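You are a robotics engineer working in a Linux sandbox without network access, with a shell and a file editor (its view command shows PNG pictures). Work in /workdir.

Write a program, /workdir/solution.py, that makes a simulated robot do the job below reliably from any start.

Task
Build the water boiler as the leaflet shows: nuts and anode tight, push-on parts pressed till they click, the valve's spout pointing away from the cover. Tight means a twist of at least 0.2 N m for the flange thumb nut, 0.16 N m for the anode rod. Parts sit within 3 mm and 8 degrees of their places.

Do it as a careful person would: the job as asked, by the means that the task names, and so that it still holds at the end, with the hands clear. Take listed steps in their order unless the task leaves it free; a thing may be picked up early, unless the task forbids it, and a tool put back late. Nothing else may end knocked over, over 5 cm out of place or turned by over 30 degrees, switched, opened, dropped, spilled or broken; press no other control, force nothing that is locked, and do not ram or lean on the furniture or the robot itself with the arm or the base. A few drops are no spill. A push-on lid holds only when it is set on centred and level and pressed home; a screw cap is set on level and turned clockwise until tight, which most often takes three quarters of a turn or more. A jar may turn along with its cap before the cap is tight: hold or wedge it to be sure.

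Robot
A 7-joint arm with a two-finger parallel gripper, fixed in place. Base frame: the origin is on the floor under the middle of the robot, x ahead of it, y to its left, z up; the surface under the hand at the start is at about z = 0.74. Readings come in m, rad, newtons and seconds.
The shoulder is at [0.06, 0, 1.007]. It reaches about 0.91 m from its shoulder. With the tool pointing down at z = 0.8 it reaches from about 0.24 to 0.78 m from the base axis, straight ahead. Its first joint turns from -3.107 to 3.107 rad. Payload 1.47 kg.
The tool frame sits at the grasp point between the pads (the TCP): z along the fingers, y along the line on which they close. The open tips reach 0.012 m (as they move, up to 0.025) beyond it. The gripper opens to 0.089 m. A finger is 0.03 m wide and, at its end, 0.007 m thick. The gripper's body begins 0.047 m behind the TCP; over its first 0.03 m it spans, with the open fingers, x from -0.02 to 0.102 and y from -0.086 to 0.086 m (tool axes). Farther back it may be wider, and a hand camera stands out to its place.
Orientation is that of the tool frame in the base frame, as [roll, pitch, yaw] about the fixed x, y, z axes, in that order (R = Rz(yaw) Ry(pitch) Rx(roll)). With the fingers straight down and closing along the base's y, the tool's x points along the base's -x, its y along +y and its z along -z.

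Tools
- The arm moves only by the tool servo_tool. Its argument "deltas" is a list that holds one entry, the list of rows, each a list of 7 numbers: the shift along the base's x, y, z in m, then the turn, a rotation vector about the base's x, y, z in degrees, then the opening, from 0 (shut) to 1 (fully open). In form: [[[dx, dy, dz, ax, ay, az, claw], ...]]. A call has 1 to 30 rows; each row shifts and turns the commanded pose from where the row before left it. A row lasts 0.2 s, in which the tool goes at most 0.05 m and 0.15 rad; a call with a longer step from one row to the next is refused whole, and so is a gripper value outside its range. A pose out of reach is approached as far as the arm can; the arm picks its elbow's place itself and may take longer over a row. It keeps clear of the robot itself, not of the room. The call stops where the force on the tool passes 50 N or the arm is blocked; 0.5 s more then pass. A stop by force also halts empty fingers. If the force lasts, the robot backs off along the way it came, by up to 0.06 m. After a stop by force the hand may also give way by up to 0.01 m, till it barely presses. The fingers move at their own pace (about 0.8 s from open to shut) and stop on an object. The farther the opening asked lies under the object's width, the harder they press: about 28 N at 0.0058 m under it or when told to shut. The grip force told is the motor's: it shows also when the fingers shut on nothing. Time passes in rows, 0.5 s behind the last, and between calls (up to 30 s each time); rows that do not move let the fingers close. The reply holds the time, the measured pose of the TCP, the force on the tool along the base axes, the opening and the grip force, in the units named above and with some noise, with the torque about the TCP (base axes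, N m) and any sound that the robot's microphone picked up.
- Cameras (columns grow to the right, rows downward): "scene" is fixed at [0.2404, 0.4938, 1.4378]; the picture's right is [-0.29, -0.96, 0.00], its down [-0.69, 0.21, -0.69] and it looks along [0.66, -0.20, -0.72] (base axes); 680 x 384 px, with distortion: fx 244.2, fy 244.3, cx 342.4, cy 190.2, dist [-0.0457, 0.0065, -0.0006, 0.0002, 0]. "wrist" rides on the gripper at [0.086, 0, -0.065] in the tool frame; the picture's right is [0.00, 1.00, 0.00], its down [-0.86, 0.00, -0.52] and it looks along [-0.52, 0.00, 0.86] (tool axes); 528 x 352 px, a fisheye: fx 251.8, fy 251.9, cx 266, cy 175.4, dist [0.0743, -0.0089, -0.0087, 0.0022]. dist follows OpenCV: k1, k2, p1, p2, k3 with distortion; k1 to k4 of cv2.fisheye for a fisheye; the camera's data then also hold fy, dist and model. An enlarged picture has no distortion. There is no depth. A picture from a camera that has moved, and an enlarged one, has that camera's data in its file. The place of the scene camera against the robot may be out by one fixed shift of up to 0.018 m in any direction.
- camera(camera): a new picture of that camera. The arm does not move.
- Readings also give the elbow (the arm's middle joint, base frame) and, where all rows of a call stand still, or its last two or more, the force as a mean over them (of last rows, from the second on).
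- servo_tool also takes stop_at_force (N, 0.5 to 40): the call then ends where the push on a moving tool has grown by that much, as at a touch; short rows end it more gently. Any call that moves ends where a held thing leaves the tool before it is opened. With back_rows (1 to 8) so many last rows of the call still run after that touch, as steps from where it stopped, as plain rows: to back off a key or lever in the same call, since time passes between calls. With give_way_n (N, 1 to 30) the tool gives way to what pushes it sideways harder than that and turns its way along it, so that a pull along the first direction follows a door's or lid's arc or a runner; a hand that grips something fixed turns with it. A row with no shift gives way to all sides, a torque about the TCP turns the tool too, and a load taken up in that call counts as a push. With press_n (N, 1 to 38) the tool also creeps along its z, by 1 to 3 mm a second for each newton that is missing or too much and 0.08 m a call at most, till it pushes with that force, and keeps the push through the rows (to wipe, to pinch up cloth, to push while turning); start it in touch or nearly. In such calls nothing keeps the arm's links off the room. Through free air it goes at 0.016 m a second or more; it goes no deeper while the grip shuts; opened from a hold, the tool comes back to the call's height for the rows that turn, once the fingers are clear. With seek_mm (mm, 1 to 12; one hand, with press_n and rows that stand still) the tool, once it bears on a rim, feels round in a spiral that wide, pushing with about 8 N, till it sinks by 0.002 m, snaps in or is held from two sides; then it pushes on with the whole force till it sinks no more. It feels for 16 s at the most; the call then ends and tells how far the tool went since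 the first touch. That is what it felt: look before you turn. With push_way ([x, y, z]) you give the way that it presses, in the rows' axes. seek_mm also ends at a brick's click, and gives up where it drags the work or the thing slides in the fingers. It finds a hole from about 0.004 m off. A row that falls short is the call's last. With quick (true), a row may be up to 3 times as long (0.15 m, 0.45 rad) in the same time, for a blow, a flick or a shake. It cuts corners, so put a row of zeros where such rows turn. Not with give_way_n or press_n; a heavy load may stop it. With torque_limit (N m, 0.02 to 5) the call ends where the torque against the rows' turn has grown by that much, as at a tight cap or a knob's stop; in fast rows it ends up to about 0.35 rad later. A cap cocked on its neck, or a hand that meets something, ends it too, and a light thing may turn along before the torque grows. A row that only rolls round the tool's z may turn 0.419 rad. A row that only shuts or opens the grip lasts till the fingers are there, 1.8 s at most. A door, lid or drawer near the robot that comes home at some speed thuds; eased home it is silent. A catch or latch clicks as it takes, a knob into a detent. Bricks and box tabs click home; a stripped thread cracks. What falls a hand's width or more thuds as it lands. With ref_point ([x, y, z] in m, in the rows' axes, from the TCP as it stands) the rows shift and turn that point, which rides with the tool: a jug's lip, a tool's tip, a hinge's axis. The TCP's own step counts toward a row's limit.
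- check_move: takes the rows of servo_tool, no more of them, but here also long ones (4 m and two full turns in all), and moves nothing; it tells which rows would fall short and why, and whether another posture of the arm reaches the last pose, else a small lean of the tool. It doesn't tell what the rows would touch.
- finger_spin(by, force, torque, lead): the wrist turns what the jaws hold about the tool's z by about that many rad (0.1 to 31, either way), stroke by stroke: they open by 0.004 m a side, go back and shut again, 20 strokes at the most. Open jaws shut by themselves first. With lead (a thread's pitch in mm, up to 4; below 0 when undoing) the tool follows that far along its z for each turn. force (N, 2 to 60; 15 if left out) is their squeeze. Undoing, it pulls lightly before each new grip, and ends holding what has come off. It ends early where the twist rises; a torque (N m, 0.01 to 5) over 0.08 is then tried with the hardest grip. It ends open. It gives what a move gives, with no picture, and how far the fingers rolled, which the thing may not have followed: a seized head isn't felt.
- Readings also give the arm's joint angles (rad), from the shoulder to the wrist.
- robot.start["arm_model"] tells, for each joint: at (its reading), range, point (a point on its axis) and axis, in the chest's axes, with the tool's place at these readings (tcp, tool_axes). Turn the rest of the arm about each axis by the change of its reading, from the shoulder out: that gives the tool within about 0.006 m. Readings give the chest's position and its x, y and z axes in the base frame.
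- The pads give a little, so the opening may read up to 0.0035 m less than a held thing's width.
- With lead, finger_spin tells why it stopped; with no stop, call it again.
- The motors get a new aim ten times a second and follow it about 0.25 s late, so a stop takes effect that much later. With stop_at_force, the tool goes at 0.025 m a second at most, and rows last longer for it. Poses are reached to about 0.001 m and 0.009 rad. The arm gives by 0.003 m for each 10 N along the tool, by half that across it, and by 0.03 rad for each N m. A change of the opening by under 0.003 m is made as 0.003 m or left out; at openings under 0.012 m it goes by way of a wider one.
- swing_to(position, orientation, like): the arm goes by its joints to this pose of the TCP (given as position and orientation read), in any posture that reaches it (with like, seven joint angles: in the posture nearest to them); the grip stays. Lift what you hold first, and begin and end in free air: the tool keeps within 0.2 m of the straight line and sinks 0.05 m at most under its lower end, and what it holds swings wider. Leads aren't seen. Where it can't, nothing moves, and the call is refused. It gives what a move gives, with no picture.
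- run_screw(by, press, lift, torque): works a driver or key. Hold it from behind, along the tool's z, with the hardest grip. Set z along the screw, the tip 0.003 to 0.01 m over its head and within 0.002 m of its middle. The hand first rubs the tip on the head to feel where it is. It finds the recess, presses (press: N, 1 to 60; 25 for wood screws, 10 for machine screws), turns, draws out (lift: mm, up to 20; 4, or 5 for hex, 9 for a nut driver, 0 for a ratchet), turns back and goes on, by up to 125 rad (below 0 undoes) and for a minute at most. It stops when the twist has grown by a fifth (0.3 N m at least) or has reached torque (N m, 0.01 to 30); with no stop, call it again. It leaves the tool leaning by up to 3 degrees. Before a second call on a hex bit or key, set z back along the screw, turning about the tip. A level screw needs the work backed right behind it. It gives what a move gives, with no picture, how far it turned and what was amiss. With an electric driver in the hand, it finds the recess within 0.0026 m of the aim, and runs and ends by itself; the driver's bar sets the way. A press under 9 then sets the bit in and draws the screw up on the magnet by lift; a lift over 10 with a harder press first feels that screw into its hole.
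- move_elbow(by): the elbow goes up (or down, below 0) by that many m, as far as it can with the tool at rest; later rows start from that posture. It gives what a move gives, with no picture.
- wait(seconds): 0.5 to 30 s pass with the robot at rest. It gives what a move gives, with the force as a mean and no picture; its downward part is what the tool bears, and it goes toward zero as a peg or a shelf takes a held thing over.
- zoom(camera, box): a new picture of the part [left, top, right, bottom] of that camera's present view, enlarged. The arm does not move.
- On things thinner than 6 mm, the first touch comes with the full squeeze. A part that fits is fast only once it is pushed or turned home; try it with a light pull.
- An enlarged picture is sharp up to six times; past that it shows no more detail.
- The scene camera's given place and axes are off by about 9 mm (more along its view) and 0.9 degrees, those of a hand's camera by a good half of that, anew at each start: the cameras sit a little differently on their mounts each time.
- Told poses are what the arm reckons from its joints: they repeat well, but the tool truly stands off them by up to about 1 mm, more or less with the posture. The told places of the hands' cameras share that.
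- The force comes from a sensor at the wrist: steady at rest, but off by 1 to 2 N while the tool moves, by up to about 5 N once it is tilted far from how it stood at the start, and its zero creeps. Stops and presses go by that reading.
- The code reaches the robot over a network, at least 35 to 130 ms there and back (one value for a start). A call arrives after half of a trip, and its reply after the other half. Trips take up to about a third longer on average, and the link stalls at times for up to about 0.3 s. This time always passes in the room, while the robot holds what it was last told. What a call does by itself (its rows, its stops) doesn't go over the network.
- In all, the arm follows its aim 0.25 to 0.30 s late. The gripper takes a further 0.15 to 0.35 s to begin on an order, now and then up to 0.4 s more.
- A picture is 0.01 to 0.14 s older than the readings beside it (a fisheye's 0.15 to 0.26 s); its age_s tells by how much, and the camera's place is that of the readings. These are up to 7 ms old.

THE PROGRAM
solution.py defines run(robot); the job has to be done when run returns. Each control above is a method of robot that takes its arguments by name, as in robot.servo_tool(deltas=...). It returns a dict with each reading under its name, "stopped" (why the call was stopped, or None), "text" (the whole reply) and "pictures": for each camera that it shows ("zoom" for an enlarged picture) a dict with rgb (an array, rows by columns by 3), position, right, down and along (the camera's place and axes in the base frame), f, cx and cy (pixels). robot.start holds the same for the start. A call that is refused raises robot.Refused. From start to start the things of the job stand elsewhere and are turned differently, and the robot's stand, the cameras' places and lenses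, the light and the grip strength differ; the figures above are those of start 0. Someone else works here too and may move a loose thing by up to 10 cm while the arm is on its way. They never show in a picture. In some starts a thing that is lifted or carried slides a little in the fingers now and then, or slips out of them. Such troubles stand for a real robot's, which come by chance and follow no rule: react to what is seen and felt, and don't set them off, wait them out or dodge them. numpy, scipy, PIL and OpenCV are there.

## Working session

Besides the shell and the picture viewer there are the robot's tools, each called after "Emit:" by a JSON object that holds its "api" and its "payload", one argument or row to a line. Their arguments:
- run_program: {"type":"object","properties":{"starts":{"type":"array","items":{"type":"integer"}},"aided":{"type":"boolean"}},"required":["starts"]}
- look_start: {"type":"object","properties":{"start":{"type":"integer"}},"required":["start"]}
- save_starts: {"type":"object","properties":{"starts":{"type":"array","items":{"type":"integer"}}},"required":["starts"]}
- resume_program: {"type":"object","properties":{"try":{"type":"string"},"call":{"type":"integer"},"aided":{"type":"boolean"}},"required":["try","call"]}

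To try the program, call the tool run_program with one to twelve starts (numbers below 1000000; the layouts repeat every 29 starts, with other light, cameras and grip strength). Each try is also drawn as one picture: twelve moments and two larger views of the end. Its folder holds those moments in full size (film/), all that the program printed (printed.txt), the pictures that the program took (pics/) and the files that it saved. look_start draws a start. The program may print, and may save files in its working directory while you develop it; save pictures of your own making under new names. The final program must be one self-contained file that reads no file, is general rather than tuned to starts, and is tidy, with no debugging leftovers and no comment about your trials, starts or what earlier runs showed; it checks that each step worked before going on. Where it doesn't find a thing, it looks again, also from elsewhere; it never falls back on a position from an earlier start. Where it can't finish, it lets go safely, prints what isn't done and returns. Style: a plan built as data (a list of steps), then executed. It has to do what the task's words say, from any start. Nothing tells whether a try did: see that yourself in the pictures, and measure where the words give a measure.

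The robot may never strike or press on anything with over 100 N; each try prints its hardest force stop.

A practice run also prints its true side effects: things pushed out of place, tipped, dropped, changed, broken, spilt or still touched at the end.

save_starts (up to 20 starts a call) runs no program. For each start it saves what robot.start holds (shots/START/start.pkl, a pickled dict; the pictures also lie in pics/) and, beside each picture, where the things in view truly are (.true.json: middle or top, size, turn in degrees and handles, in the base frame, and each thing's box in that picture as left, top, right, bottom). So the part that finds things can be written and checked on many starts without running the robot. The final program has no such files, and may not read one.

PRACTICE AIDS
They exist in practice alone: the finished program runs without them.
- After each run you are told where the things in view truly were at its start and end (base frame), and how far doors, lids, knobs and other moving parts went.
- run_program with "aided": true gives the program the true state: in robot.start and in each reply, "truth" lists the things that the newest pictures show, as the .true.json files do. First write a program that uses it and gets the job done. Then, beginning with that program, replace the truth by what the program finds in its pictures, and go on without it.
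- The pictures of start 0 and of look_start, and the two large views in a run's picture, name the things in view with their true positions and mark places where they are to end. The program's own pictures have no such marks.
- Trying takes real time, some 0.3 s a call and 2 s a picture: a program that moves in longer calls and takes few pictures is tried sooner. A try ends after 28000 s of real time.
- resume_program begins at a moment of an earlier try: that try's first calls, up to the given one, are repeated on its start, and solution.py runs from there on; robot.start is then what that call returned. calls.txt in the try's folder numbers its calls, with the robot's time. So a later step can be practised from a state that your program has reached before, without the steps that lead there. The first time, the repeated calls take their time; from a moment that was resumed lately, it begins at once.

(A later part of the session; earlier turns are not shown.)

```bash
cd /workdir && python3 - <<'E'
from ed import *
sub('src/62_study.py',('''def spout_turn(''','''def fit_held(picture, shape, expected, others, area):
    """The pose of a shape between the fingers, where it may have slid or swung about the pads."""
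    axes, closing = turn(z=heading(picture.tool[:3, 1]) - np.pi / 2), picture.tool[:3, 1]
    pads = UP * apply(inverse(expected) @ picture.tool, 0.018 * UP)
    pivot, twist = apply(expected, pads), 0.5 if shape is SHAPES["valve"] else 3
    nod = 3 if any(shape is SHAPES[kind] for kind in PEGS) else 0.3
    seen, share = fit_shape([picture], shape, expected, (2, 1, 2.5, 0.5, nod, twist), axes, others, pads)
    if share < 0.7:
        surprise, swings = Surprise(picture, others, area), np.arange(-90, 91, 6) * DEG
        slides = [shift(*apply(axes, (x * MM, 0, z * MM))) for x in range(-6, 7, 3) for z in range(-9, 4, 3)]
        poses = np.array([[slide @ turn_about(pivot, swing * closing) @ expected for slide in slides] for swing in swings])
        gains = np.array([surprise.gain(shape, row[:, :3, :3], row[:, :3, 3]) for row in poses])
        guesses = [poses[k, gains[k].argmax()] for k in np.argsort(-gains.max(1))[:5:2]]
        guesses += [turn_about(pivot, swing * DEG * closing) @ expected for swing in (0, -15, 15, -30, 30)]
        fits = [seen] + [fit_shape([picture], shape, guess, (3, 1, 4, 0.5, 6, twist), axes, others, pads)[0] for guess in guesses]
        seen = max(fits, key=lambda fit: appraise([surprise], shape, fit, others)[0] - DOUBT * (fit is not fits[0])
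                   - 0.2 * min(norm(turn_between(expected, fit)), 0.5))
    if shape.reach < 0.035:   # one picture tells distance poorly, so small parts are taken to slide downward only
        ray, ahead = apply(seen, pads) - picture.eye, axes[:3, 0]
        seen = shift(*ray * ((pivot - apply(seen, pads)) @ ahead) / max(ray @ ahead, 0.03)) @ seen
    return seen


def spout_turn('''))
sub('src/62_study.py',('PALETTE = list(COLOURS)\n','PALETTE = list(COLOURS)\nDOUBT = 0.15\n'))
swap('src/80_build.py','        axes, others = turn(z=heading(picture.tool[:3, 1])','        self.grip = inverse(picture.tool)','''        seen = fit_held(picture, shape, picture.tool @ grip, self.scene.solids(self.held), self.scene.inland > 0)
''')
sub('ex/hook.py',("w=who[-1] if who[-1]!='measure' else who[-2]","w=who[-1] if who[-1]!='measure' else who[-2]\n        if w=='fit_held' and play[0]!=2: return out,share"),
("def _truth(","""_fh=fit_held
def fit_held(p,shape,e,others,area):
    out=_fh(p,shape,e,others,area); REC[-1].update(final=out,things=_things(G['B'].scene),built=list(G.get('built',[])))
    if REC[-1]['share']<.7: print('   -> held d',((apply(out,shape.middle)-apply(e,shape.middle))/MM).round(1),(turn_between(e,out)/DEG).round(1))
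    return out
def _truth("""))
E
cat > ex/t_held.py <<'E'
exec(open('dev.py').read())
import _all
def cases():
    for d in sorted(glob.glob('keep/019_*')+glob.glob('keep/020_*')):
        D=pickle.load(open(d+'/rec.pkl','rb')); seen=set(); tank=D['things'][0][1]
        marks=[int(l.split('[')[1].split(']')[0]) for l in open(d+'/log.txt') if l.startswith('===')]
        for r in D['rec']:
            if r['who']=='look_at_held' and r['n'] not in seen:
                seen.add(r['n'])
                if r['share']>=.7: continue
                sh=SHAPES['tank']
                if '019' in d:
                    for st in PLAN[:sum(m<r['n'] for m in marks)-1]: sh=sh.joined(SHAPES[st.part],st.pose(st.home))
                yield d[5:],r,Picture(raw(pic(d,r['n'])),D['told'],D['mount'],r['width'],D['tint']),[(sh,tank)]+[(SHAPES[k],p) for k,p,t in D['things'] if k in('rack','stand','leaflet')]
W=[]; _ap=appraise
def ap(S,shape,pose,o):
    v=_ap(S,shape,pose,o); W.append((v,pose)); return v
_all.appraise=ap
ims=[]
for name,r,p,others in cases():
    shape=SQUEEZED_GASKET if r['kind']=='gasket' else SHAPES[r['kind']]; W.clear()
    out=fit_held(p,shape,r['pose'],others,np.ones(GRID,bool)); sw=lambda q:turn_between(r['pose'],q)@p.tool[:3,1]/DEG
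    if not W: continue
    b=max(W[1:],key=lambda w:w[0][0])
    print(name,r['n'],r['kind'],'share %.2f'%r['share'],'first %.2f'%W[0][0][0],'best %.2f/%.2f sw %.0f'%(*b[0],sw(b[1])),'-> sw %.0f'%sw(out),((apply(out,shape.middle)-apply(r['pose'],shape.middle))/MM).round(1))
    if b[0][0]>W[0][0][0]+.15:
        im=draw(p,[(shape,b[1])],.7,others); cv2.putText(im,f'{name[4:]}:{r["n"]}',(3,14),0,.5,(0,0,255),1); ims.append(im)
mont(ims[:16],'v/a.png',4)
E
time python3 ex/t_held.py
```

```text
019_start11 876 valve share 0.29 first -0.40 best 1.60/0.84 sw -1 -> sw -1 [ 5.3 -7.1 -2.7]
019_start12 428 anode share 0.29 first 0.05 best 1.77/0.86 sw 30 -> sw -0 [-0.2  8.4 -1.6]
019_start12 852 valve share 0.49 first 0.68 best 1.31/0.81 sw -4 -> sw -4 [ 0.3  1.  -9.1]
019_start14 757 knob share 0.68 first 1.18 best 1.20/0.68 sw 1 -> sw 1 [-0.  -0.   0.1]
019_start14 839 knob share 0.69 first 1.22 best 1.16/0.66 sw 3 -> sw 1 [-0.  0.  0.]
019_start20 852 valve share 0.67 first 1.90 best 1.90/0.85 sw -0 -> sw -0 [-0.2 -1.1 -0.5]
019_start8 797 valve share 0.49 first 1.22 best 1.44/0.64 sw -4 -> sw -4 [ 0.5  1.6 -0.2]
019_start9 861 valve share 0.69 first 1.06 best 1.44/0.75 sw -3 -> sw -3 [ 0.6 -0.1  2.5]
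020_start1 119 pipe cap share 0.69 first 1.22 best 1.06/0.66 sw 1 -> sw 1 [ 0.4  0.9 -4.7]
020_start1 160 pipe cap share 0.66 first 0.82 best 0.48/0.36 sw -17 -> sw -1 [0.1 0.  0.8]
020_start1 1215 element share 0.43 first 0.33 best 1.19/0.81 sw 23 -> sw 23 [11.  10.6  2.2]
020_start1 1222 element share 0.43 first 0.76 best 1.55/0.79 sw 24 -> sw 24 [-3.1 15.9  4.8]
real	0m25.824s
user	0m25.053s
sys	0m0.237s
```

View /workdir/v/a.png

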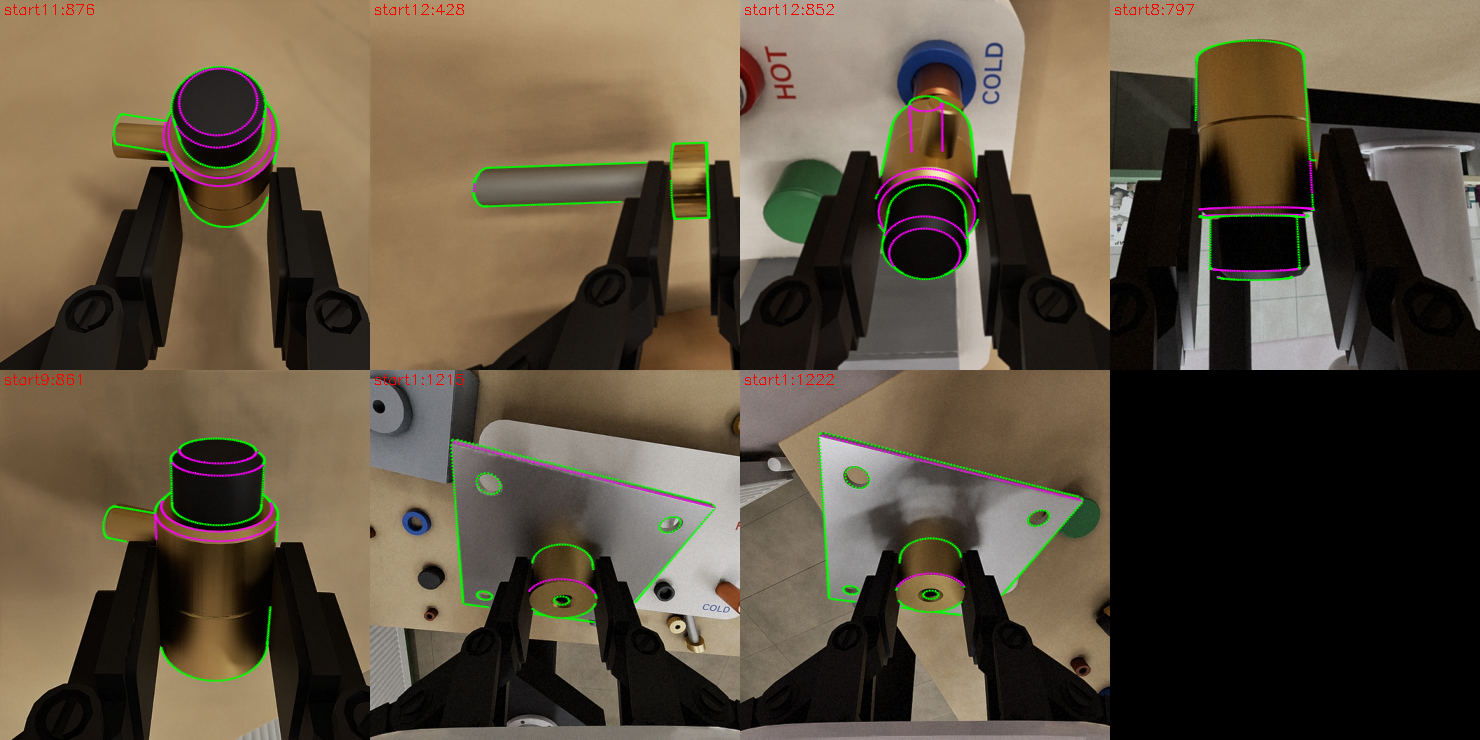

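```bash
cd /workdir && python3 - <<'E'
from ed import *
sub('src/62_study.py',('DOUBT = 0.15\n',''),('DOUBT * (fit','0.15 * (fit'))
sub('src/65_scene.py',('all(norm((point - mirage)[:2]) > 0.03 for','all(norm(point - mirage) > 0.025 for'),
('''        gone = []
''','''        gone = {}
'''),('gone.append(thing)','gone[thing] = thing.trust'),
('''            thing.trust = 0.0
        self.search(pictures)
''','''            thing.trust = 0.0
        self.search(pictures, set(STOCK) - PARTS)
        for thing, trust in gone.items():
            if thing.kind not in PARTS and not thing.trust:   # it has not moved, but something lies on it
                thing.trust = trust
        self.search(pictures, PARTS)
'''),
('''    def search(self, pictures):
        """Looks for the lost things in''','''    def search(self, pictures, kinds=STOCK):
        """Looks for lost things in'''),
('''            lost = [thing for thing in self.of_kind(kind) if not thing.trust]
''','''            lost = [thing for thing in self.of_kind(kind) if kind in kinds and not thing.trust]
'''))
sub('src/75_pilot.py',('''            stand.pose = standing_at(*element.pose[:2, 3], yaw=heading(element.pose[:3, 0]))''',
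'''            stand.pose, stand.trust = standing_at(*element.pose[:2, 3], yaw=heading(element.pose[:3, 0])), FAIR'''),
('''        return poses, heights.mean() + 0.3 * abs(bulge) + 5 * excess[1:].max()''',
'''        places = np.array(poses)[:, :2, 3]
        risk = (np.maximum(0.15 - self.scene.inland[tuple(cell_of(places).T)], 0)
                + np.maximum(norm(places - self.scene.shoulder[:2]) - 0.6, 0)).mean() if self.held else 0
        return poses, heights.mean() + 0.4 * abs(bulge) + 5 * excess[1:].max() + risk'''),
('A held part is kept low, so that it cannot fall far.','A held part is kept low, and well over the table.'))
sub('src/40_arm.py',('''            self.rows(rows[first:first + 30], **options)
            if self.stopped:
''','''            gripped = self.reply["finger_force"] > 1.5
            self.rows(rows[first:first + 30], **options)
            if self.stopped or gripped and self.reply["finger_force"] < 0.8:
'''))
sub('src/70_plan.py',('"lamp": [1]','"lamp": [0, 1]'))
sub('src/80_build.py',('''        for lying in lying_poses(thing):
''','''        for drop, lying in itertools.product(DROPS, lying_poses(thing)):
'''),('standing_at(*spot, yaw=yaw) @ lying for','standing_at(*spot, TABLE_Z + drop, yaw) @ lying for'),
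('itertools.product((0, 0.008, 0.016), spots[:4])','itertools.product(DROPS, spots[:4])'),
('than taken as it lies\n','than taken as it lies\nDROPS = (0, 0.004, 0.008, 0.012, 0.018)   # a small part that is turned over has to be let go above the table\n'))
E
cat > ex/t_plan.py <<'E'
exec(open('dev.py').read())
def lean(a): return round(np.arctan2(a[2,0],-a[2,2])/DEG)
def dry(B,th):
    def take(t,g):
        print('   take',t.kind,'tilt',round(tilt(t.pose)/DEG),'lean',lean(t.pose@inverse(g.grip)),lean(g.target@inverse(g.grip)),'cost %.1f w %.1f'%(g.cost,g.width/MM),(g.grip[:3,3]/MM).round(1),'-> tilt',round(tilt(g.target)/DEG),'z',round(apply(g.target,t.shape.skin)[:,2].min()/MM-740),'%.0fs'%(time.time()-t0)); B.held=t
    def down(t): B.held.pose=shift(z=TABLE_Z-apply(t,B.held.shape.skin)[:,2].min())@t; B.held=None
    B.take,B.set_down,B.locate=take,down,lambda t,*a:True; t0=time.time()
    try: B.fetch(next(s for s in PLAN if s.part==th.kind),th)
    except Trouble as e: print('   ',e,'%.0fs'%(time.time()-t0))
if __name__=='__main__':
  for a in sys.argv[1:]:
    run,s,n,*f=a.split(':'); D=studies(run,s); r,sc,th,P=state(D,int(n),'study'); th.pose,th.trust=r['pose'],r['trust']
    if f: th.pose=end_over_end(th.shape,th.pose)
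    print(a,th.kind); dry(builder(D,sc),th)
E
python3 ex/t_plan.py 020:1:722 020:2:313 020:2:469 020:5:1218 020:5:132:f 020:3:129:f
```

```text
020:1:722 lamp
   take lamp tilt 180 lean -40 50 cost 6.2 w 11.0 [-11.2   0.   20.7] -> tilt 90 z 0 8s
   take lamp tilt 90 lean 50 -40 cost 6.2 w 17.6 [ 3.3  0.  38.1] -> tilt 0 z 101 8s
020:2:313 anode cap
    no way was found to take the anode cap 2s
020:2:469 element
    no way was found to take the element 11s
020:5:1218 nut
    no way was found to take the nut 27s
020:5:132:f knob
   take knob tilt 180 lean -30 60 cost 10.3 w 34.2 [-12.5   0.   21.2] -> tilt 90 z 4 14s
   take knob tilt 90 lean -30 60 cost 5.1 w 34.2 [-18.8  -0.   27.5] -> tilt 0 z 0 15s
   take knob tilt 0 lean 0 0 cost 0.7 w 34.2 [ 0. -0. 27.] -> tilt 0 z 182 16s
020:3:129:f anode cap
   take anode cap tilt 180 lean -30 60 cost 6.5 w 38.0 [-14.5  -0.   13.4] -> tilt 90 z 8 24s
   take anode cap tilt 90 lean 50 -40 cost 4.1 w 38.0 [12.4  0.  31.6] -> tilt 0 z 0 25s
   take anode cap tilt 0 lean 0 0 cost 0.6 w 38.0 [-0.  -0.  33.7] -> tilt 0 z 102 26s
```

```bash
cd /workdir && wc -l src/*.py && ls ex runs keep
```

```text
   102 src/00_head.py
   204 src/10_solids.py
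    98 src/20_parts.py
    23 src/25_colours.py
   230 src/30_fit.py
   185 src/40_arm.py
   175 src/60_find.py
   161 src/62_study.py
   186 src/65_scene.py
   189 src/70_plan.py
   207 src/75_pilot.py
   433 src/80_build.py
  2193 total
ex:
base.py
cal.py
col.py
colplot.py
crops.py
det.py
devrun.py
dims3.py
dims4.py
dims5.py
dims_el.py
dims_parts.py
dims_tank.py
drop.py
e1.py
e2.py
e3.py
hand.py
hook.py
plan.py
r1.py
r2.py
s1.py
scn.py
show.py
t_held.py
t_plan.py
t_study.py
tables.py
why.py
x1.py
x2.py
x3.py
x4.py
x5.py
xlib.py

keep:
017_start0
017_start10
017_start13
017_start18
017_start24
017_start7
018_start1
018_start2
018_start3
018_start4
018_start5
018_start6
019_start11
019_start12
019_start14
019_start15
019_start16
019_start17
019_start19
019_start20
019_start27
019_start4
019_start8
019_start9
020_start1
020_start2
020_start3
020_start5

runs:
002_start1
004_start0
005_start0
006_start0
007_start0
008_start0
009_start0
010_start0
010_start10
010_start21
010_start7
011_start0
012_start0
013_start0
014_start0
015_start1
015_start13
015_start18
015_start19
015_start22
015_start23
015_start24
015_start25
015_start27
015_start28
015_start4
015_start8
016_start0
016_start13
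016_start8
017_start0
017_start10
017_start13
017_start18
017_start24
017_start7
018_start1
018_start2
018_start3
018_start4
018_start5
018_start6
019_start11
019_start12
019_start14
019_start15
019_start16
019_start17
019_start19
019_start20
019_start27
019_start4
019_start8
019_start9
020_start1
020_start2
020_start3
020_start5
```

```bash
cd /workdir && cat src/00_head.py src/10_solids.py src/20_parts.py src/25_colours.py
```

```text
"""Builds the water boiler of the leaflet with a 7-joint arm, a gripper and its wrist camera.

Things are found by their colours, measured by fitting their shapes to the edges in the
pictures, and measured again in the fingers before they are put in their places.
Poses are 4 x 4 matrices in metres; the sizes of shapes are written in millimetres.
"""
import copy
import functools
import itertools
from dataclasses import dataclass, field

import cv2
import numpy as np
from scipy import ndimage
from scipy.optimize import least_squares
from scipy.spatial.transform import Rotation

MM = 0.001
DEG = np.pi / 180
UP = np.array([0.0, 0.0, 1.0])
TABLE_Z = 0.74


class Trouble(Exception):
    """A step did not go as planned."""


# ---------------------------------------------------------------- poses

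def unit(v):
    v = np.asarray(v, float)
    return v / (np.linalg.norm(v, axis=-1, keepdims=True) + 1e-12)


def norm(v):
    return np.linalg.norm(v, axis=-1)


def wrap(angle):
    return (angle + np.pi) % (2 * np.pi) - np.pi


def heading(v):
    return np.arctan2(v[1], v[0])


def level(angle):
    """The level unit vector with this heading."""
    return np.array([np.cos(angle), np.sin(angle), 0.0])


def pose_of(position=(0, 0, 0), rotation=None):
    pose = np.eye(4)
    pose[:3, 3] = position
    if rotation is not None:
        pose[:3, :3] = rotation
    return pose


def shift(x=0.0, y=0.0, z=0.0):
    return pose_of((x, y, z))


def turn(x=0.0, y=0.0, z=0.0):
    return pose_of(rotation=cv2.Rodrigues(np.array([x, y, z], float))[0])


def turn_about(point, rotation_vector):
    return shift(*point) @ turn(*rotation_vector) @ shift(*-np.asarray(point))


def inverse(pose):
    return pose_of(-pose[:3, :3].T @ pose[:3, 3], pose[:3, :3].T)


def apply(pose, points):
    return np.asarray(points) @ pose[:3, :3].T + pose[:3, 3]


def turn_between(start, end):
    """The rotation vector, in the base frame, that turns one pose into the other."""
    return Rotation.from_matrix(end[:3, :3] @ start[:3, :3].T).as_rotvec()


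def angle_between(a, b):
    return np.arccos(np.clip(unit(a) @ unit(b), -1, 1))


def swing_onto(a, b):
    """The smallest rotation vector that takes direction a to direction b."""
    return unit(np.cross(a, b)) * angle_between(a, b)


def tilt(pose):
    """The angle of the pose's axis from upright."""
    return angle_between(pose[:3, 2], UP)


def standing_at(x, y, z=TABLE_Z, yaw=0.0):
    return shift(x, y, z) @ turn(z=yaw)


# ---------------------------------------------------------------- solids

class Lathe:
    """A turned solid: an outline of (radius, height) corners, anticlockwise, swept round z."""

    def __init__(self, colour, outline, place=None):
        self.colour = colour
        self.place = np.eye(4) if place is None else place
        self.back = np.linalg.inv(self.place)
        self.corners = np.array(outline, float) * MM
        self.steps = np.roll(self.corners, -1, axis=0) - self.corners
        self.normals = unit(self.steps[:, ::-1] * [1, -1])
        self.radius = self.corners[:, 0].max()
        self.low, self.high = self.corners[:, 1].min(), self.corners[:, 1].max()

    def hit(self, eye, rays):
        """How far along each ray the solid is first met; inf where it is missed."""
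        o, d = apply(self.back, eye), rays @ self.back[:3, :3].T
        first = np.full(len(d), np.inf)
        flat_dd, flat_od, flat_oo = d[:, 0] ** 2 + d[:, 1] ** 2, d[:, :2] @ o[:2], o[:2] @ o[:2]
        near = flat_od ** 2 >= flat_dd * (flat_oo - self.radius ** 2)
        flat_dd, flat_od, rise = flat_dd[near], flat_od[near], d[near, 2]
        best = first[near]
        with np.errstate(all="ignore"):
            for (r, z), (dr, dz) in zip(self.corners, self.steps):
                if abs(dz) < 1e-9:
                    t = (z - o[2]) / rise
                    along = (np.sqrt(flat_oo + 2 * t * flat_od + t * t * flat_dd) - r) / dr
                elif r > 0 or r + dr > 0:
                    r0, r1 = r + dr / dz * (o[2] - z), dr / dz * rise
                    a, b = flat_dd - r1 * r1, flat_od - r0 * r1
                    root = np.sqrt(b * b - a * (flat_oo - r0 * r0))
                    t = (-b - np.sign(dz) * root) / a
                    along = (o[2] + t * rise - z) / dz
                else:
                    continue
                best = np.where((t > 0) & (along >= 0) & (along <= 1) & (t < best), t, best)
        first[near] = best
        return first

    def edges(self, eye, gap):
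        """Points on the rims and outlines seen from eye, with their tangents and outward normals."""
        o = apply(self.back, eye)
        found = []
        outward = unit(self.normals + np.roll(self.normals, 1, axis=0))
        for (r, z), (dr, dz), (nr, nz), (out_r, out_z) in zip(self.corners, self.steps, self.normals, outward):
            if r > 0:
                a = np.linspace(0, 2 * np.pi, max(10, int(2 * np.pi * r / gap)), endpoint=False)
                c, s, one = np.cos(a), np.sin(a), np.ones_like(a)
                found.append(np.c_[r * c, r * s, z * one, -s, c, 0 * one, out_r * c, out_r * s, out_z * one])
            if nr > 0.9 and abs(dz) > 2 * gap:
                cosine = (nr * r + nz * (z - o[2])) / (nr * np.hypot(o[0], o[1]) + 1e-12)
                if abs(cosine) < 0.95:
                    t = np.linspace(0, 1, int(abs(dz) / gap) + 2)[1:-1, None]
                    for side in (-1, 1):
                        out = level(heading(o) + side * np.arccos(cosine))
                        rest = np.r_[unit(dr * out + dz * UP), nr * out + nz * UP]
                        found.append(np.c_[(r + t * dr) * out + (z + t * dz) * UP, np.tile(rest, (len(t), 1))])
        return placed_edges(self.place, np.vstack(found))

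    def distance(self, points):
        """Distance of points from the solid's enclosing cylinder, below zero inside."""
        p = apply(self.back, points)
        return outside(np.hypot(p[..., 0], p[..., 1]) - self.radius, np.maximum(self.low - p[..., 2], p[..., 2] - self.high))

    def skin(self, gap):
        rings = []
        for (r, z), (dr, dz) in zip(self.corners, self.steps):
            for t in np.arange(0, 1, gap / np.hypot(dr, dz)):
                a = np.linspace(0, 2 * np.pi, 4 * (int(np.pi * (r + t * dr) / 2 / gap) + 1), endpoint=False)
                rings.append(np.c_[(r + t * dr) * np.cos(a), (r + t * dr) * np.sin(a), np.full(len(a), z + t * dz)])
        return apply(self.place, np.vstack(rings))


class Block:
    """A box between two corners whose upright edges may be rounded."""

    def __init__(self, colour, low, high, rounding=0.0, place=None):
        self.colour = colour
        low, high = np.array(low, float) * MM, np.array(high, float) * MM
        self.place = (np.eye(4) if place is None else place) @ shift(*(low + high) / 2)
        self.back = inverse(self.place)
        self.half, self.rounding = np.abs(high - low) / 2, rounding * MM
        arc = np.linspace(0, np.pi / 2, 5) if rounding else [0.0]
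        self.corners = np.array([np.sign(level((k + 0.5) * np.pi / 2))[:2] * (self.half[:2] - self.rounding)
                                 + self.rounding * level(a + k * np.pi / 2)[:2] for k in range(4) for a in arc])
        self.steps = np.roll(self.corners, -1, axis=0) - self.corners
        self.normals = np.c_[unit(self.steps[:, ::-1] * [1, -1]), np.zeros(len(self.steps))]
        self.faces = np.vstack([self.normals, UP, -UP])
        self.offsets = np.r_[(self.normals[:, :2] * self.corners).sum(1), self.half[2], self.half[2]]

    def hit(self, eye, rays):
        o, d = apply(self.back, eye), rays @ self.back[:3, :3].T
        rate = d @ self.faces.T + 1e-15
        t = (self.offsets - self.faces @ o) / rate
        enter, leave = np.where(rate < 0, t, -np.inf).max(1), np.where(rate > 0, t, np.inf).min(1)
        return np.where((enter < leave) & (enter > 0), enter, np.inf)

    def edges(self, eye, gap):
        found = []

        def line(start, step, out):
            t = np.linspace(0, 1, max(1, int(norm(step) / gap)) + 2)[1:-1, None]
            found.append(np.c_[start + t * step, np.tile(np.r_[unit(step), unit(out)], (len(t), 1))])

        for k, (corner, step) in enumerate(zip(self.corners, self.steps)):
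            for side in (-1, 1):
                line(np.r_[corner, side * self.half[2]], np.r_[step, 0], self.normals[k] + side * UP)
            if not self.rounding:
                line(np.r_[corner, -self.half[2]], 2 * self.half[2] * UP, self.normals[k] + self.normals[k - 1])
        return placed_edges(self.place, np.vstack(found))

    def distance(self, points):
        p = np.abs(apply(self.back, points)) - self.half
        return outside(outside(p[..., 0] + self.rounding, p[..., 1] + self.rounding) - self.rounding, p[..., 2])

    def skin(self, gap):
        axes = [np.linspace(-h, h, int(np.ceil(2 * h / gap)) + 1) for h in self.half]
        grid = np.stack(np.meshgrid(*axes), -1).reshape(-1, 3)
        return apply(self.place, grid[(np.abs(grid) > self.half - 1e-9).any(1)])


def outside(a, b):
    """Signed distance from the corner region where both a and b are below zero."""
    return np.hypot(np.maximum(a, 0), np.maximum(b, 0)) + np.minimum(np.maximum(a, b), 0)


def placed_edges(pose, edges):
    return np.c_[apply(pose, edges[:, :3]), edges[:, 3:6] @ pose[:3, :3].T, edges[:, 6:] @ pose[:3, :3].T]


def rod(colour, radius, low, high, place=None, bevel=(0, 0)):
    """A cylinder, bevelled at its foot and top by the two sizes of bevel."""
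    foot = [(radius - bevel[0], low), (radius, low + bevel[0])] if bevel[0] else [(radius, low)]
    top = [(radius, high - bevel[1]), (radius - bevel[1], high)] if bevel[1] else [(radius, high)]
    return Lathe(colour, [(0, low), *foot, *top, (0, high)], place)


def tube(colour, bore, radius, low, high, place=None, bevel=(0, 0)):
    """A ring whose bore is bevelled at its foot and top by the two sizes of bevel."""
    foot = [(bore, low + bevel[0]), (bore + bevel[0], low)] if bevel[0] else [(bore, low)]
    top = [(bore + bevel[1], high), (bore, high - bevel[1])] if bevel[1] else [(bore, high)]
    return Lathe(colour, [*foot, (radius, low), (radius, high), *top], place)


def cup(colour, bore, depth, radius, high, bevel):
    """A cap that is open at its foot; its mouth and its top are bevelled by the two sizes of bevel."""
    return Lathe(colour, [(0, depth), (bore, depth), (bore, bevel[0]), (bore + bevel[0], 0), (radius, 0),
                          (radius, high - bevel[1]), (radius - bevel[1], high), (0, high)])


def hole(radius, height, place=None, colour="hole"):
    """The mouth of a hole in a top face."""
    return Lathe(colour, [(0, height - 0.1), (radius, height + 0.05), (0, height + 0.05)], place)


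def at(x, y, z=0.0):
    return shift(x * MM, y * MM, z * MM)


class Shape:
    """Solids that make up one rigid thing."""

    def __init__(self, *solids):
        self.solids = solids
        self.skins = [s.skin(max(3 * MM, 0.1 * np.ptp(s.skin(0.05), axis=0).max())) for s in solids]
        self.skin = np.vstack(self.skins)
        self.middle = (self.skin.min(0) + self.skin.max(0)) / 2
        self.reach = norm(self.skin - self.middle).max()

    def cast(self, pose, eye, rays):
        """For rays from eye: how far the first solid is, and its index (-1 where none is met)."""
        eye, rays = apply(inverse(pose), eye), rays @ pose[:3, :3]
        far, which = np.full(len(rays), np.inf), np.full(len(rays), -1)
        near = norm(np.cross(rays, self.middle - eye)) < self.reach * 1.02
        if near.any():
            hits = np.array([s.hit(eye, rays[near]) for s in self.solids])
            far[near] = hits.min(0)
            which[near] = np.where(np.isfinite(hits.min(0)), hits.argmin(0), -1)
        return far, which

    def from_above(self, pose, places):
        """The height of the top over each (x, y), and the index of the solid there; 0 and -1 beside the shape."""
        eye = apply(pose, self.middle) + 30 * UP
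        rays = unit(np.c_[places, np.full(len(places), pose[2, 3])] - eye)
        far, which = self.cast(pose, eye, rays)
        return np.where(which < 0, 0, eye[2] + np.minimum(far, 99) * rays[:, 2]), which

    def joined(self, other, pose):
        """This shape with another one fixed to it."""
        added = [copy.copy(solid) for solid in other.solids]
        for solid in added:
            solid.place, solid.back = pose @ solid.place, solid.back @ inverse(pose)
        return Shape(*self.solids, *added)

    def edges(self, pose, eye, gap):
        eye = apply(inverse(pose), eye)
        return placed_edges(pose, np.vstack([s.edges(eye, gap) for s in self.solids]))

    def distance(self, pose, points):
        points = apply(inverse(pose), points)
        return np.min([s.distance(points) for s in self.solids], axis=0)


# ---------------------------------------------------------------- the hand

def tip_depth(width):
    """How far the finger tips reach beyond the TCP; they swing on an arc as they close."""
    return np.sqrt(0.055 ** 2 - (width / 2 - 0.009) ** 2) - 0.0299


def hand_solids(width):
    """The fingers, knuckles, body, camera and wrist in the tool frame, at an opening."""
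    half, tip = width / MM / 2, tip_depth(width) / MM
    solids = []
    for s in (-1, 1):
        solids += [Block("finger", (-16.2, s * (half - 0.2), tip - 43), (16.2, s * (half + 7.2), tip + 0.2)),
                   Block("finger", (-10, s * half, tip - 43), (10, s * (half + 14), tip - 9)),
                   Block("link", (-15, s * (half + 1), tip - 75), (15, s * (half + 21), tip - 39)),
                   Block("link", (-10, s * (half + 10), -85), (10, s * (half + 35), tip - 50)),
                   Block("link", (-9, s * 50, -90), (9, s * (half * 0.65 + 58), tip - 62))]
    return solids + [Block("body", (-20, -52, -100), (32, 52, -47)), Block("body", (-38, -52, -190), (38, 52, -100)),
                     Block("body", (-58, -19, -122), (-30, 19, -82)), Block("unseen", (38, -8, -130), (80, 8, -90)),
                     Block("unseen", (72, -17, -102), (112, 17, -62)), rod("unseen", 43, -300, -190)]


class Hand:
    """The hand at an opening: what its camera sees of it, and points on its tips, fingers and the rest."""

    def __init__(self, width):
        solids = hand_solids(width)
        self.shape = Shape(*[s for s in solids if s.colour != "unseen"])
        self.fingers = np.vstack([s.skin(4 * MM) for s in solids if s.colour == "finger"])
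        self.rest = np.vstack([s.skin(11 * MM) for s in solids if s.colour != "finger"])
        self.tips = np.array([(x, side * (width / 2 + y), tip_depth(width))
                              for x in np.linspace(-16, 16, 9) * MM for y in (0, 7 * MM) for side in (-1, 1)])


def hand_at(width, known=functools.lru_cache(maxsize=200)(Hand)):
    return known(round(2 * width / MM) * MM / 2)


# ---------------------------------------------------------------- the things on the table

FLANGE, ANODE_BOSS, LAMP_HOLDER, HOT_PIPE, COLD_PIPE = (-70, 0), (52, 20), (52, -60), (122, 50), (122, -50)
BOLT_SQUARE = [(-42, -42), (42, 42), (-42, 42), (42, -42)]
STUDS = [(FLANGE[0] + x, FLANGE[1] + y) for x, y in BOLT_SQUARE]

SHAPES = {
    "tank": Shape(
        Block("white", (-160, -90, 0), (160, 90, 100), 24.7), hole(20.7, 100, at(*FLANGE)),
        tube("steel", 30.9, 33.8, 100.15, 105, at(*FLANGE)),
        tube("steel", 8.4, 13.9, 100.15, 107, at(*ANODE_BOSS)), hole(8.3, 106.8, at(*ANODE_BOSS)),
        tube("black", 7, 9.9, 100.15, 110, at(*LAMP_HOLDER)), hole(6.9, 109.8, at(*LAMP_HOLDER), "black"),
        *[rod("copper", 9.9, 100.15, 134, at(*pipe), (0, 1.6)) for pipe in (HOT_PIPE, COLD_PIPE)],
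        *[rod("steel", 6.8, 100.15, 112.3, at(*stud)) for stud in STUDS],
        *[rod("steel", 3.95, 112.45, 144, at(*stud), (0, 1)) for stud in STUDS]),
    "gasket": Shape(tube("black", 21.55, 28.9, 0, 12, None, (0, 1.9))),
    "element": Shape(
        Block("steel", (-56, -56, 69.3), (56, 56, 72.3)), rod("copper", 17, 0, 69.1), rod("brass", 16.9, 72.45, 94.3),
        hole(3.7, 94.3), *[hole(4.8, 72.3, at(*bolt)) for bolt in BOLT_SQUARE]),
    "bush": Shape(tube("brown", 4.9, 8.85, 0.3, 12)),
    "nut": Shape(tube("brass", 4.4, 13.3, 4.4, 14), tube("brass", 4.4, 8, 0, 4.25), hole(4.3, 13.8)),
    "anode": Shape(rod("zinc", 7.5, 0, 76, None, (1.5, 0)), rod("brass", 14.6, 76.15, 89)),
    "thermostat": Shape(rod("copper", 3, 0, 85, None, (1, 0)), rod("grey", 18.5, 85.15, 105, None, (0, 1)),
                        rod("steel", 3.7, 105.15, 137, None, (0, 0.8))),
    "anode cap": Shape(cup("green", 15.3, 23, 19, 26, (1.5, 1.8))),
    "cover": Shape(Block("grey", (-62.8, -62.8, 0), (62.8, 62.8, 64.5)), rod("grey", 24, 64.65, 78), hole(5.6, 78)),
    "lamp": Shape(rod("black", 5.5, 0, 10, None, (1, 0)), rod("orange", 8.8, 10.15, 25, None, (0, 3))),
    "knob": Shape(cup("black", 4, 11, 17.1, 18, (1.8, 2.7))),
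    "blue collar": Shape(tube("blue", 10.8, 18, 0, 11, None, (0.9, 1))),
    "red collar": Shape(tube("red", 10.8, 18, 0, 11, None, (0.9, 1))),
    "pipe cap": Shape(cup("white", 10.3, 19, 15.1, 26, (2, 3))),
    "valve": Shape(rod("brass", 15, 0, 42, None, (0, 1.5)), rod("black", 10.9, 42.15, 56, None, (0, 2)),
                   rod("brass", 4.4, 14, 30, at(0, 0, 31.5) @ turn(y=90 * DEG))),
    "rack": Shape(Block("wood", (-89, -27.5, 0), (89, 27.5, 90)),
                  hole(3.5, 90, at(-59.4, 0)), hole(8, 90, at(5.4, 0)), hole(6, 90, at(62.4, 0))),
    "stand": Shape(Block("wood", (-50, -50, 0), (50, 50, 75)), hole(20, 75)),
    "leaflet": Shape(Block("white", (0, -211, 0), (1.5, 211, 300), place=turn(y=25 * DEG)),
                     Block("table", (-14, -211, 0), (-0.5, 211, 0.1))),
}

# How a thing can lie: the angle of its axis from upright and its roll about that axis, in degrees.
UPRIGHT, UPSIDE_DOWN, ON_SIDE = (0, 0), (180, 0), (90, 0)
RESTS = {
    "element": [UPRIGHT, (60.5, 0), (150.6, 0), UPSIDE_DOWN],
    "anode": [(84.6, 0), UPSIDE_DOWN],
    "thermostat": [ON_SIDE, (79.7, 0)],
    "valve": [(90, 70), (90, -70), UPRIGHT, UPSIDE_DOWN],
    **dict.fromkeys(["nut", "anode cap", "cover", "lamp", "knob", "pipe cap"], [UPRIGHT, ON_SIDE, UPSIDE_DOWN]),
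    **dict.fromkeys(["gasket", "bush", "blue collar", "red collar"], [UPRIGHT, ON_SIDE]),
    **dict.fromkeys(["tank", "rack", "stand", "leaflet"], [UPRIGHT]),
}


def resting(shape, rest):
    """The pose of a thing that lies in this way on the plane z = 0, with its middle over the origin."""
    pose = turn(y=rest[0] * DEG) @ turn(z=rest[1] * DEG)
    middle = apply(pose, shape.middle * UP)
    return shift(-middle[0], -middle[1], -apply(pose, shape.skin)[:, 2].min()) @ pose


# ---------------------------------------------------------------- colours

# Mean brightness, yellowness and redness (see Picture.tones), then the lower triangle of their spread.
COLOURS = {
    "black": (3.67, -0.24, -0.11, 0.34, -0.02, 0.06, -0.02, 0.03, 0.03),
    "blue": (4.27, -0.86, -0.56, 0.29, 0.01, 0.07, -0.02, 0.09, 0.04),
    "brass": (4.82, 0.23, 0.05, 0.34, -0.1, 0.07, -0.07, 0.03, 0.03),
    "brown": (3.75, 0.02, 0.34, 0.41, 0.0, 0.07, -0.04, 0.03, 0.06),
    "copper": (4.35, 0.21, 0.41, 0.26, -0.06, 0.09, -0.07, 0.07, 0.04),
    "floor": (4.82, -0.15, -0.08, 0.21, -0.01, 0.02, -0.01, 0.0, 0.02),
    "green": (4.61, 0.15, -0.65, 0.33, -0.04, 0.04, -0.04, -0.02, 0.09),
    "grey": (4.77, -0.29, -0.16, 0.28, -0.02, 0.03, -0.02, 0.02, 0.02),
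    "hole": (3.13, -0.07, 0.06, 0.51, 0.1, 0.17, 0.03, 0.13, 0.07),
    "orange": (4.71, 0.55, 0.38, 0.27, -0.08, 0.15, -0.08, 0.05, 0.04),
    "red": (3.93, -0.16, 0.93, 0.31, -0.03, 0.05, -0.09, -0.03, 0.11),
    "steel": (5.22, -0.27, -0.15, 0.24, -0.01, 0.03, -0.01, 0.01, 0.02),
    "table": (4.82, -0.01, 0.0, 0.26, -0.02, 0.03, -0.02, 0.01, 0.02),
    "white": (5.23, -0.23, -0.13, 0.23, -0.02, 0.03, -0.02, 0.02, 0.02),
    "wood": (4.8, 0.07, 0.07, 0.3, -0.04, 0.04, -0.04, 0.02, 0.02),
    "zinc": (4.69, -0.16, -0.11, 0.32, -0.04, 0.04, -0.03, 0.02, 0.02),
}
```

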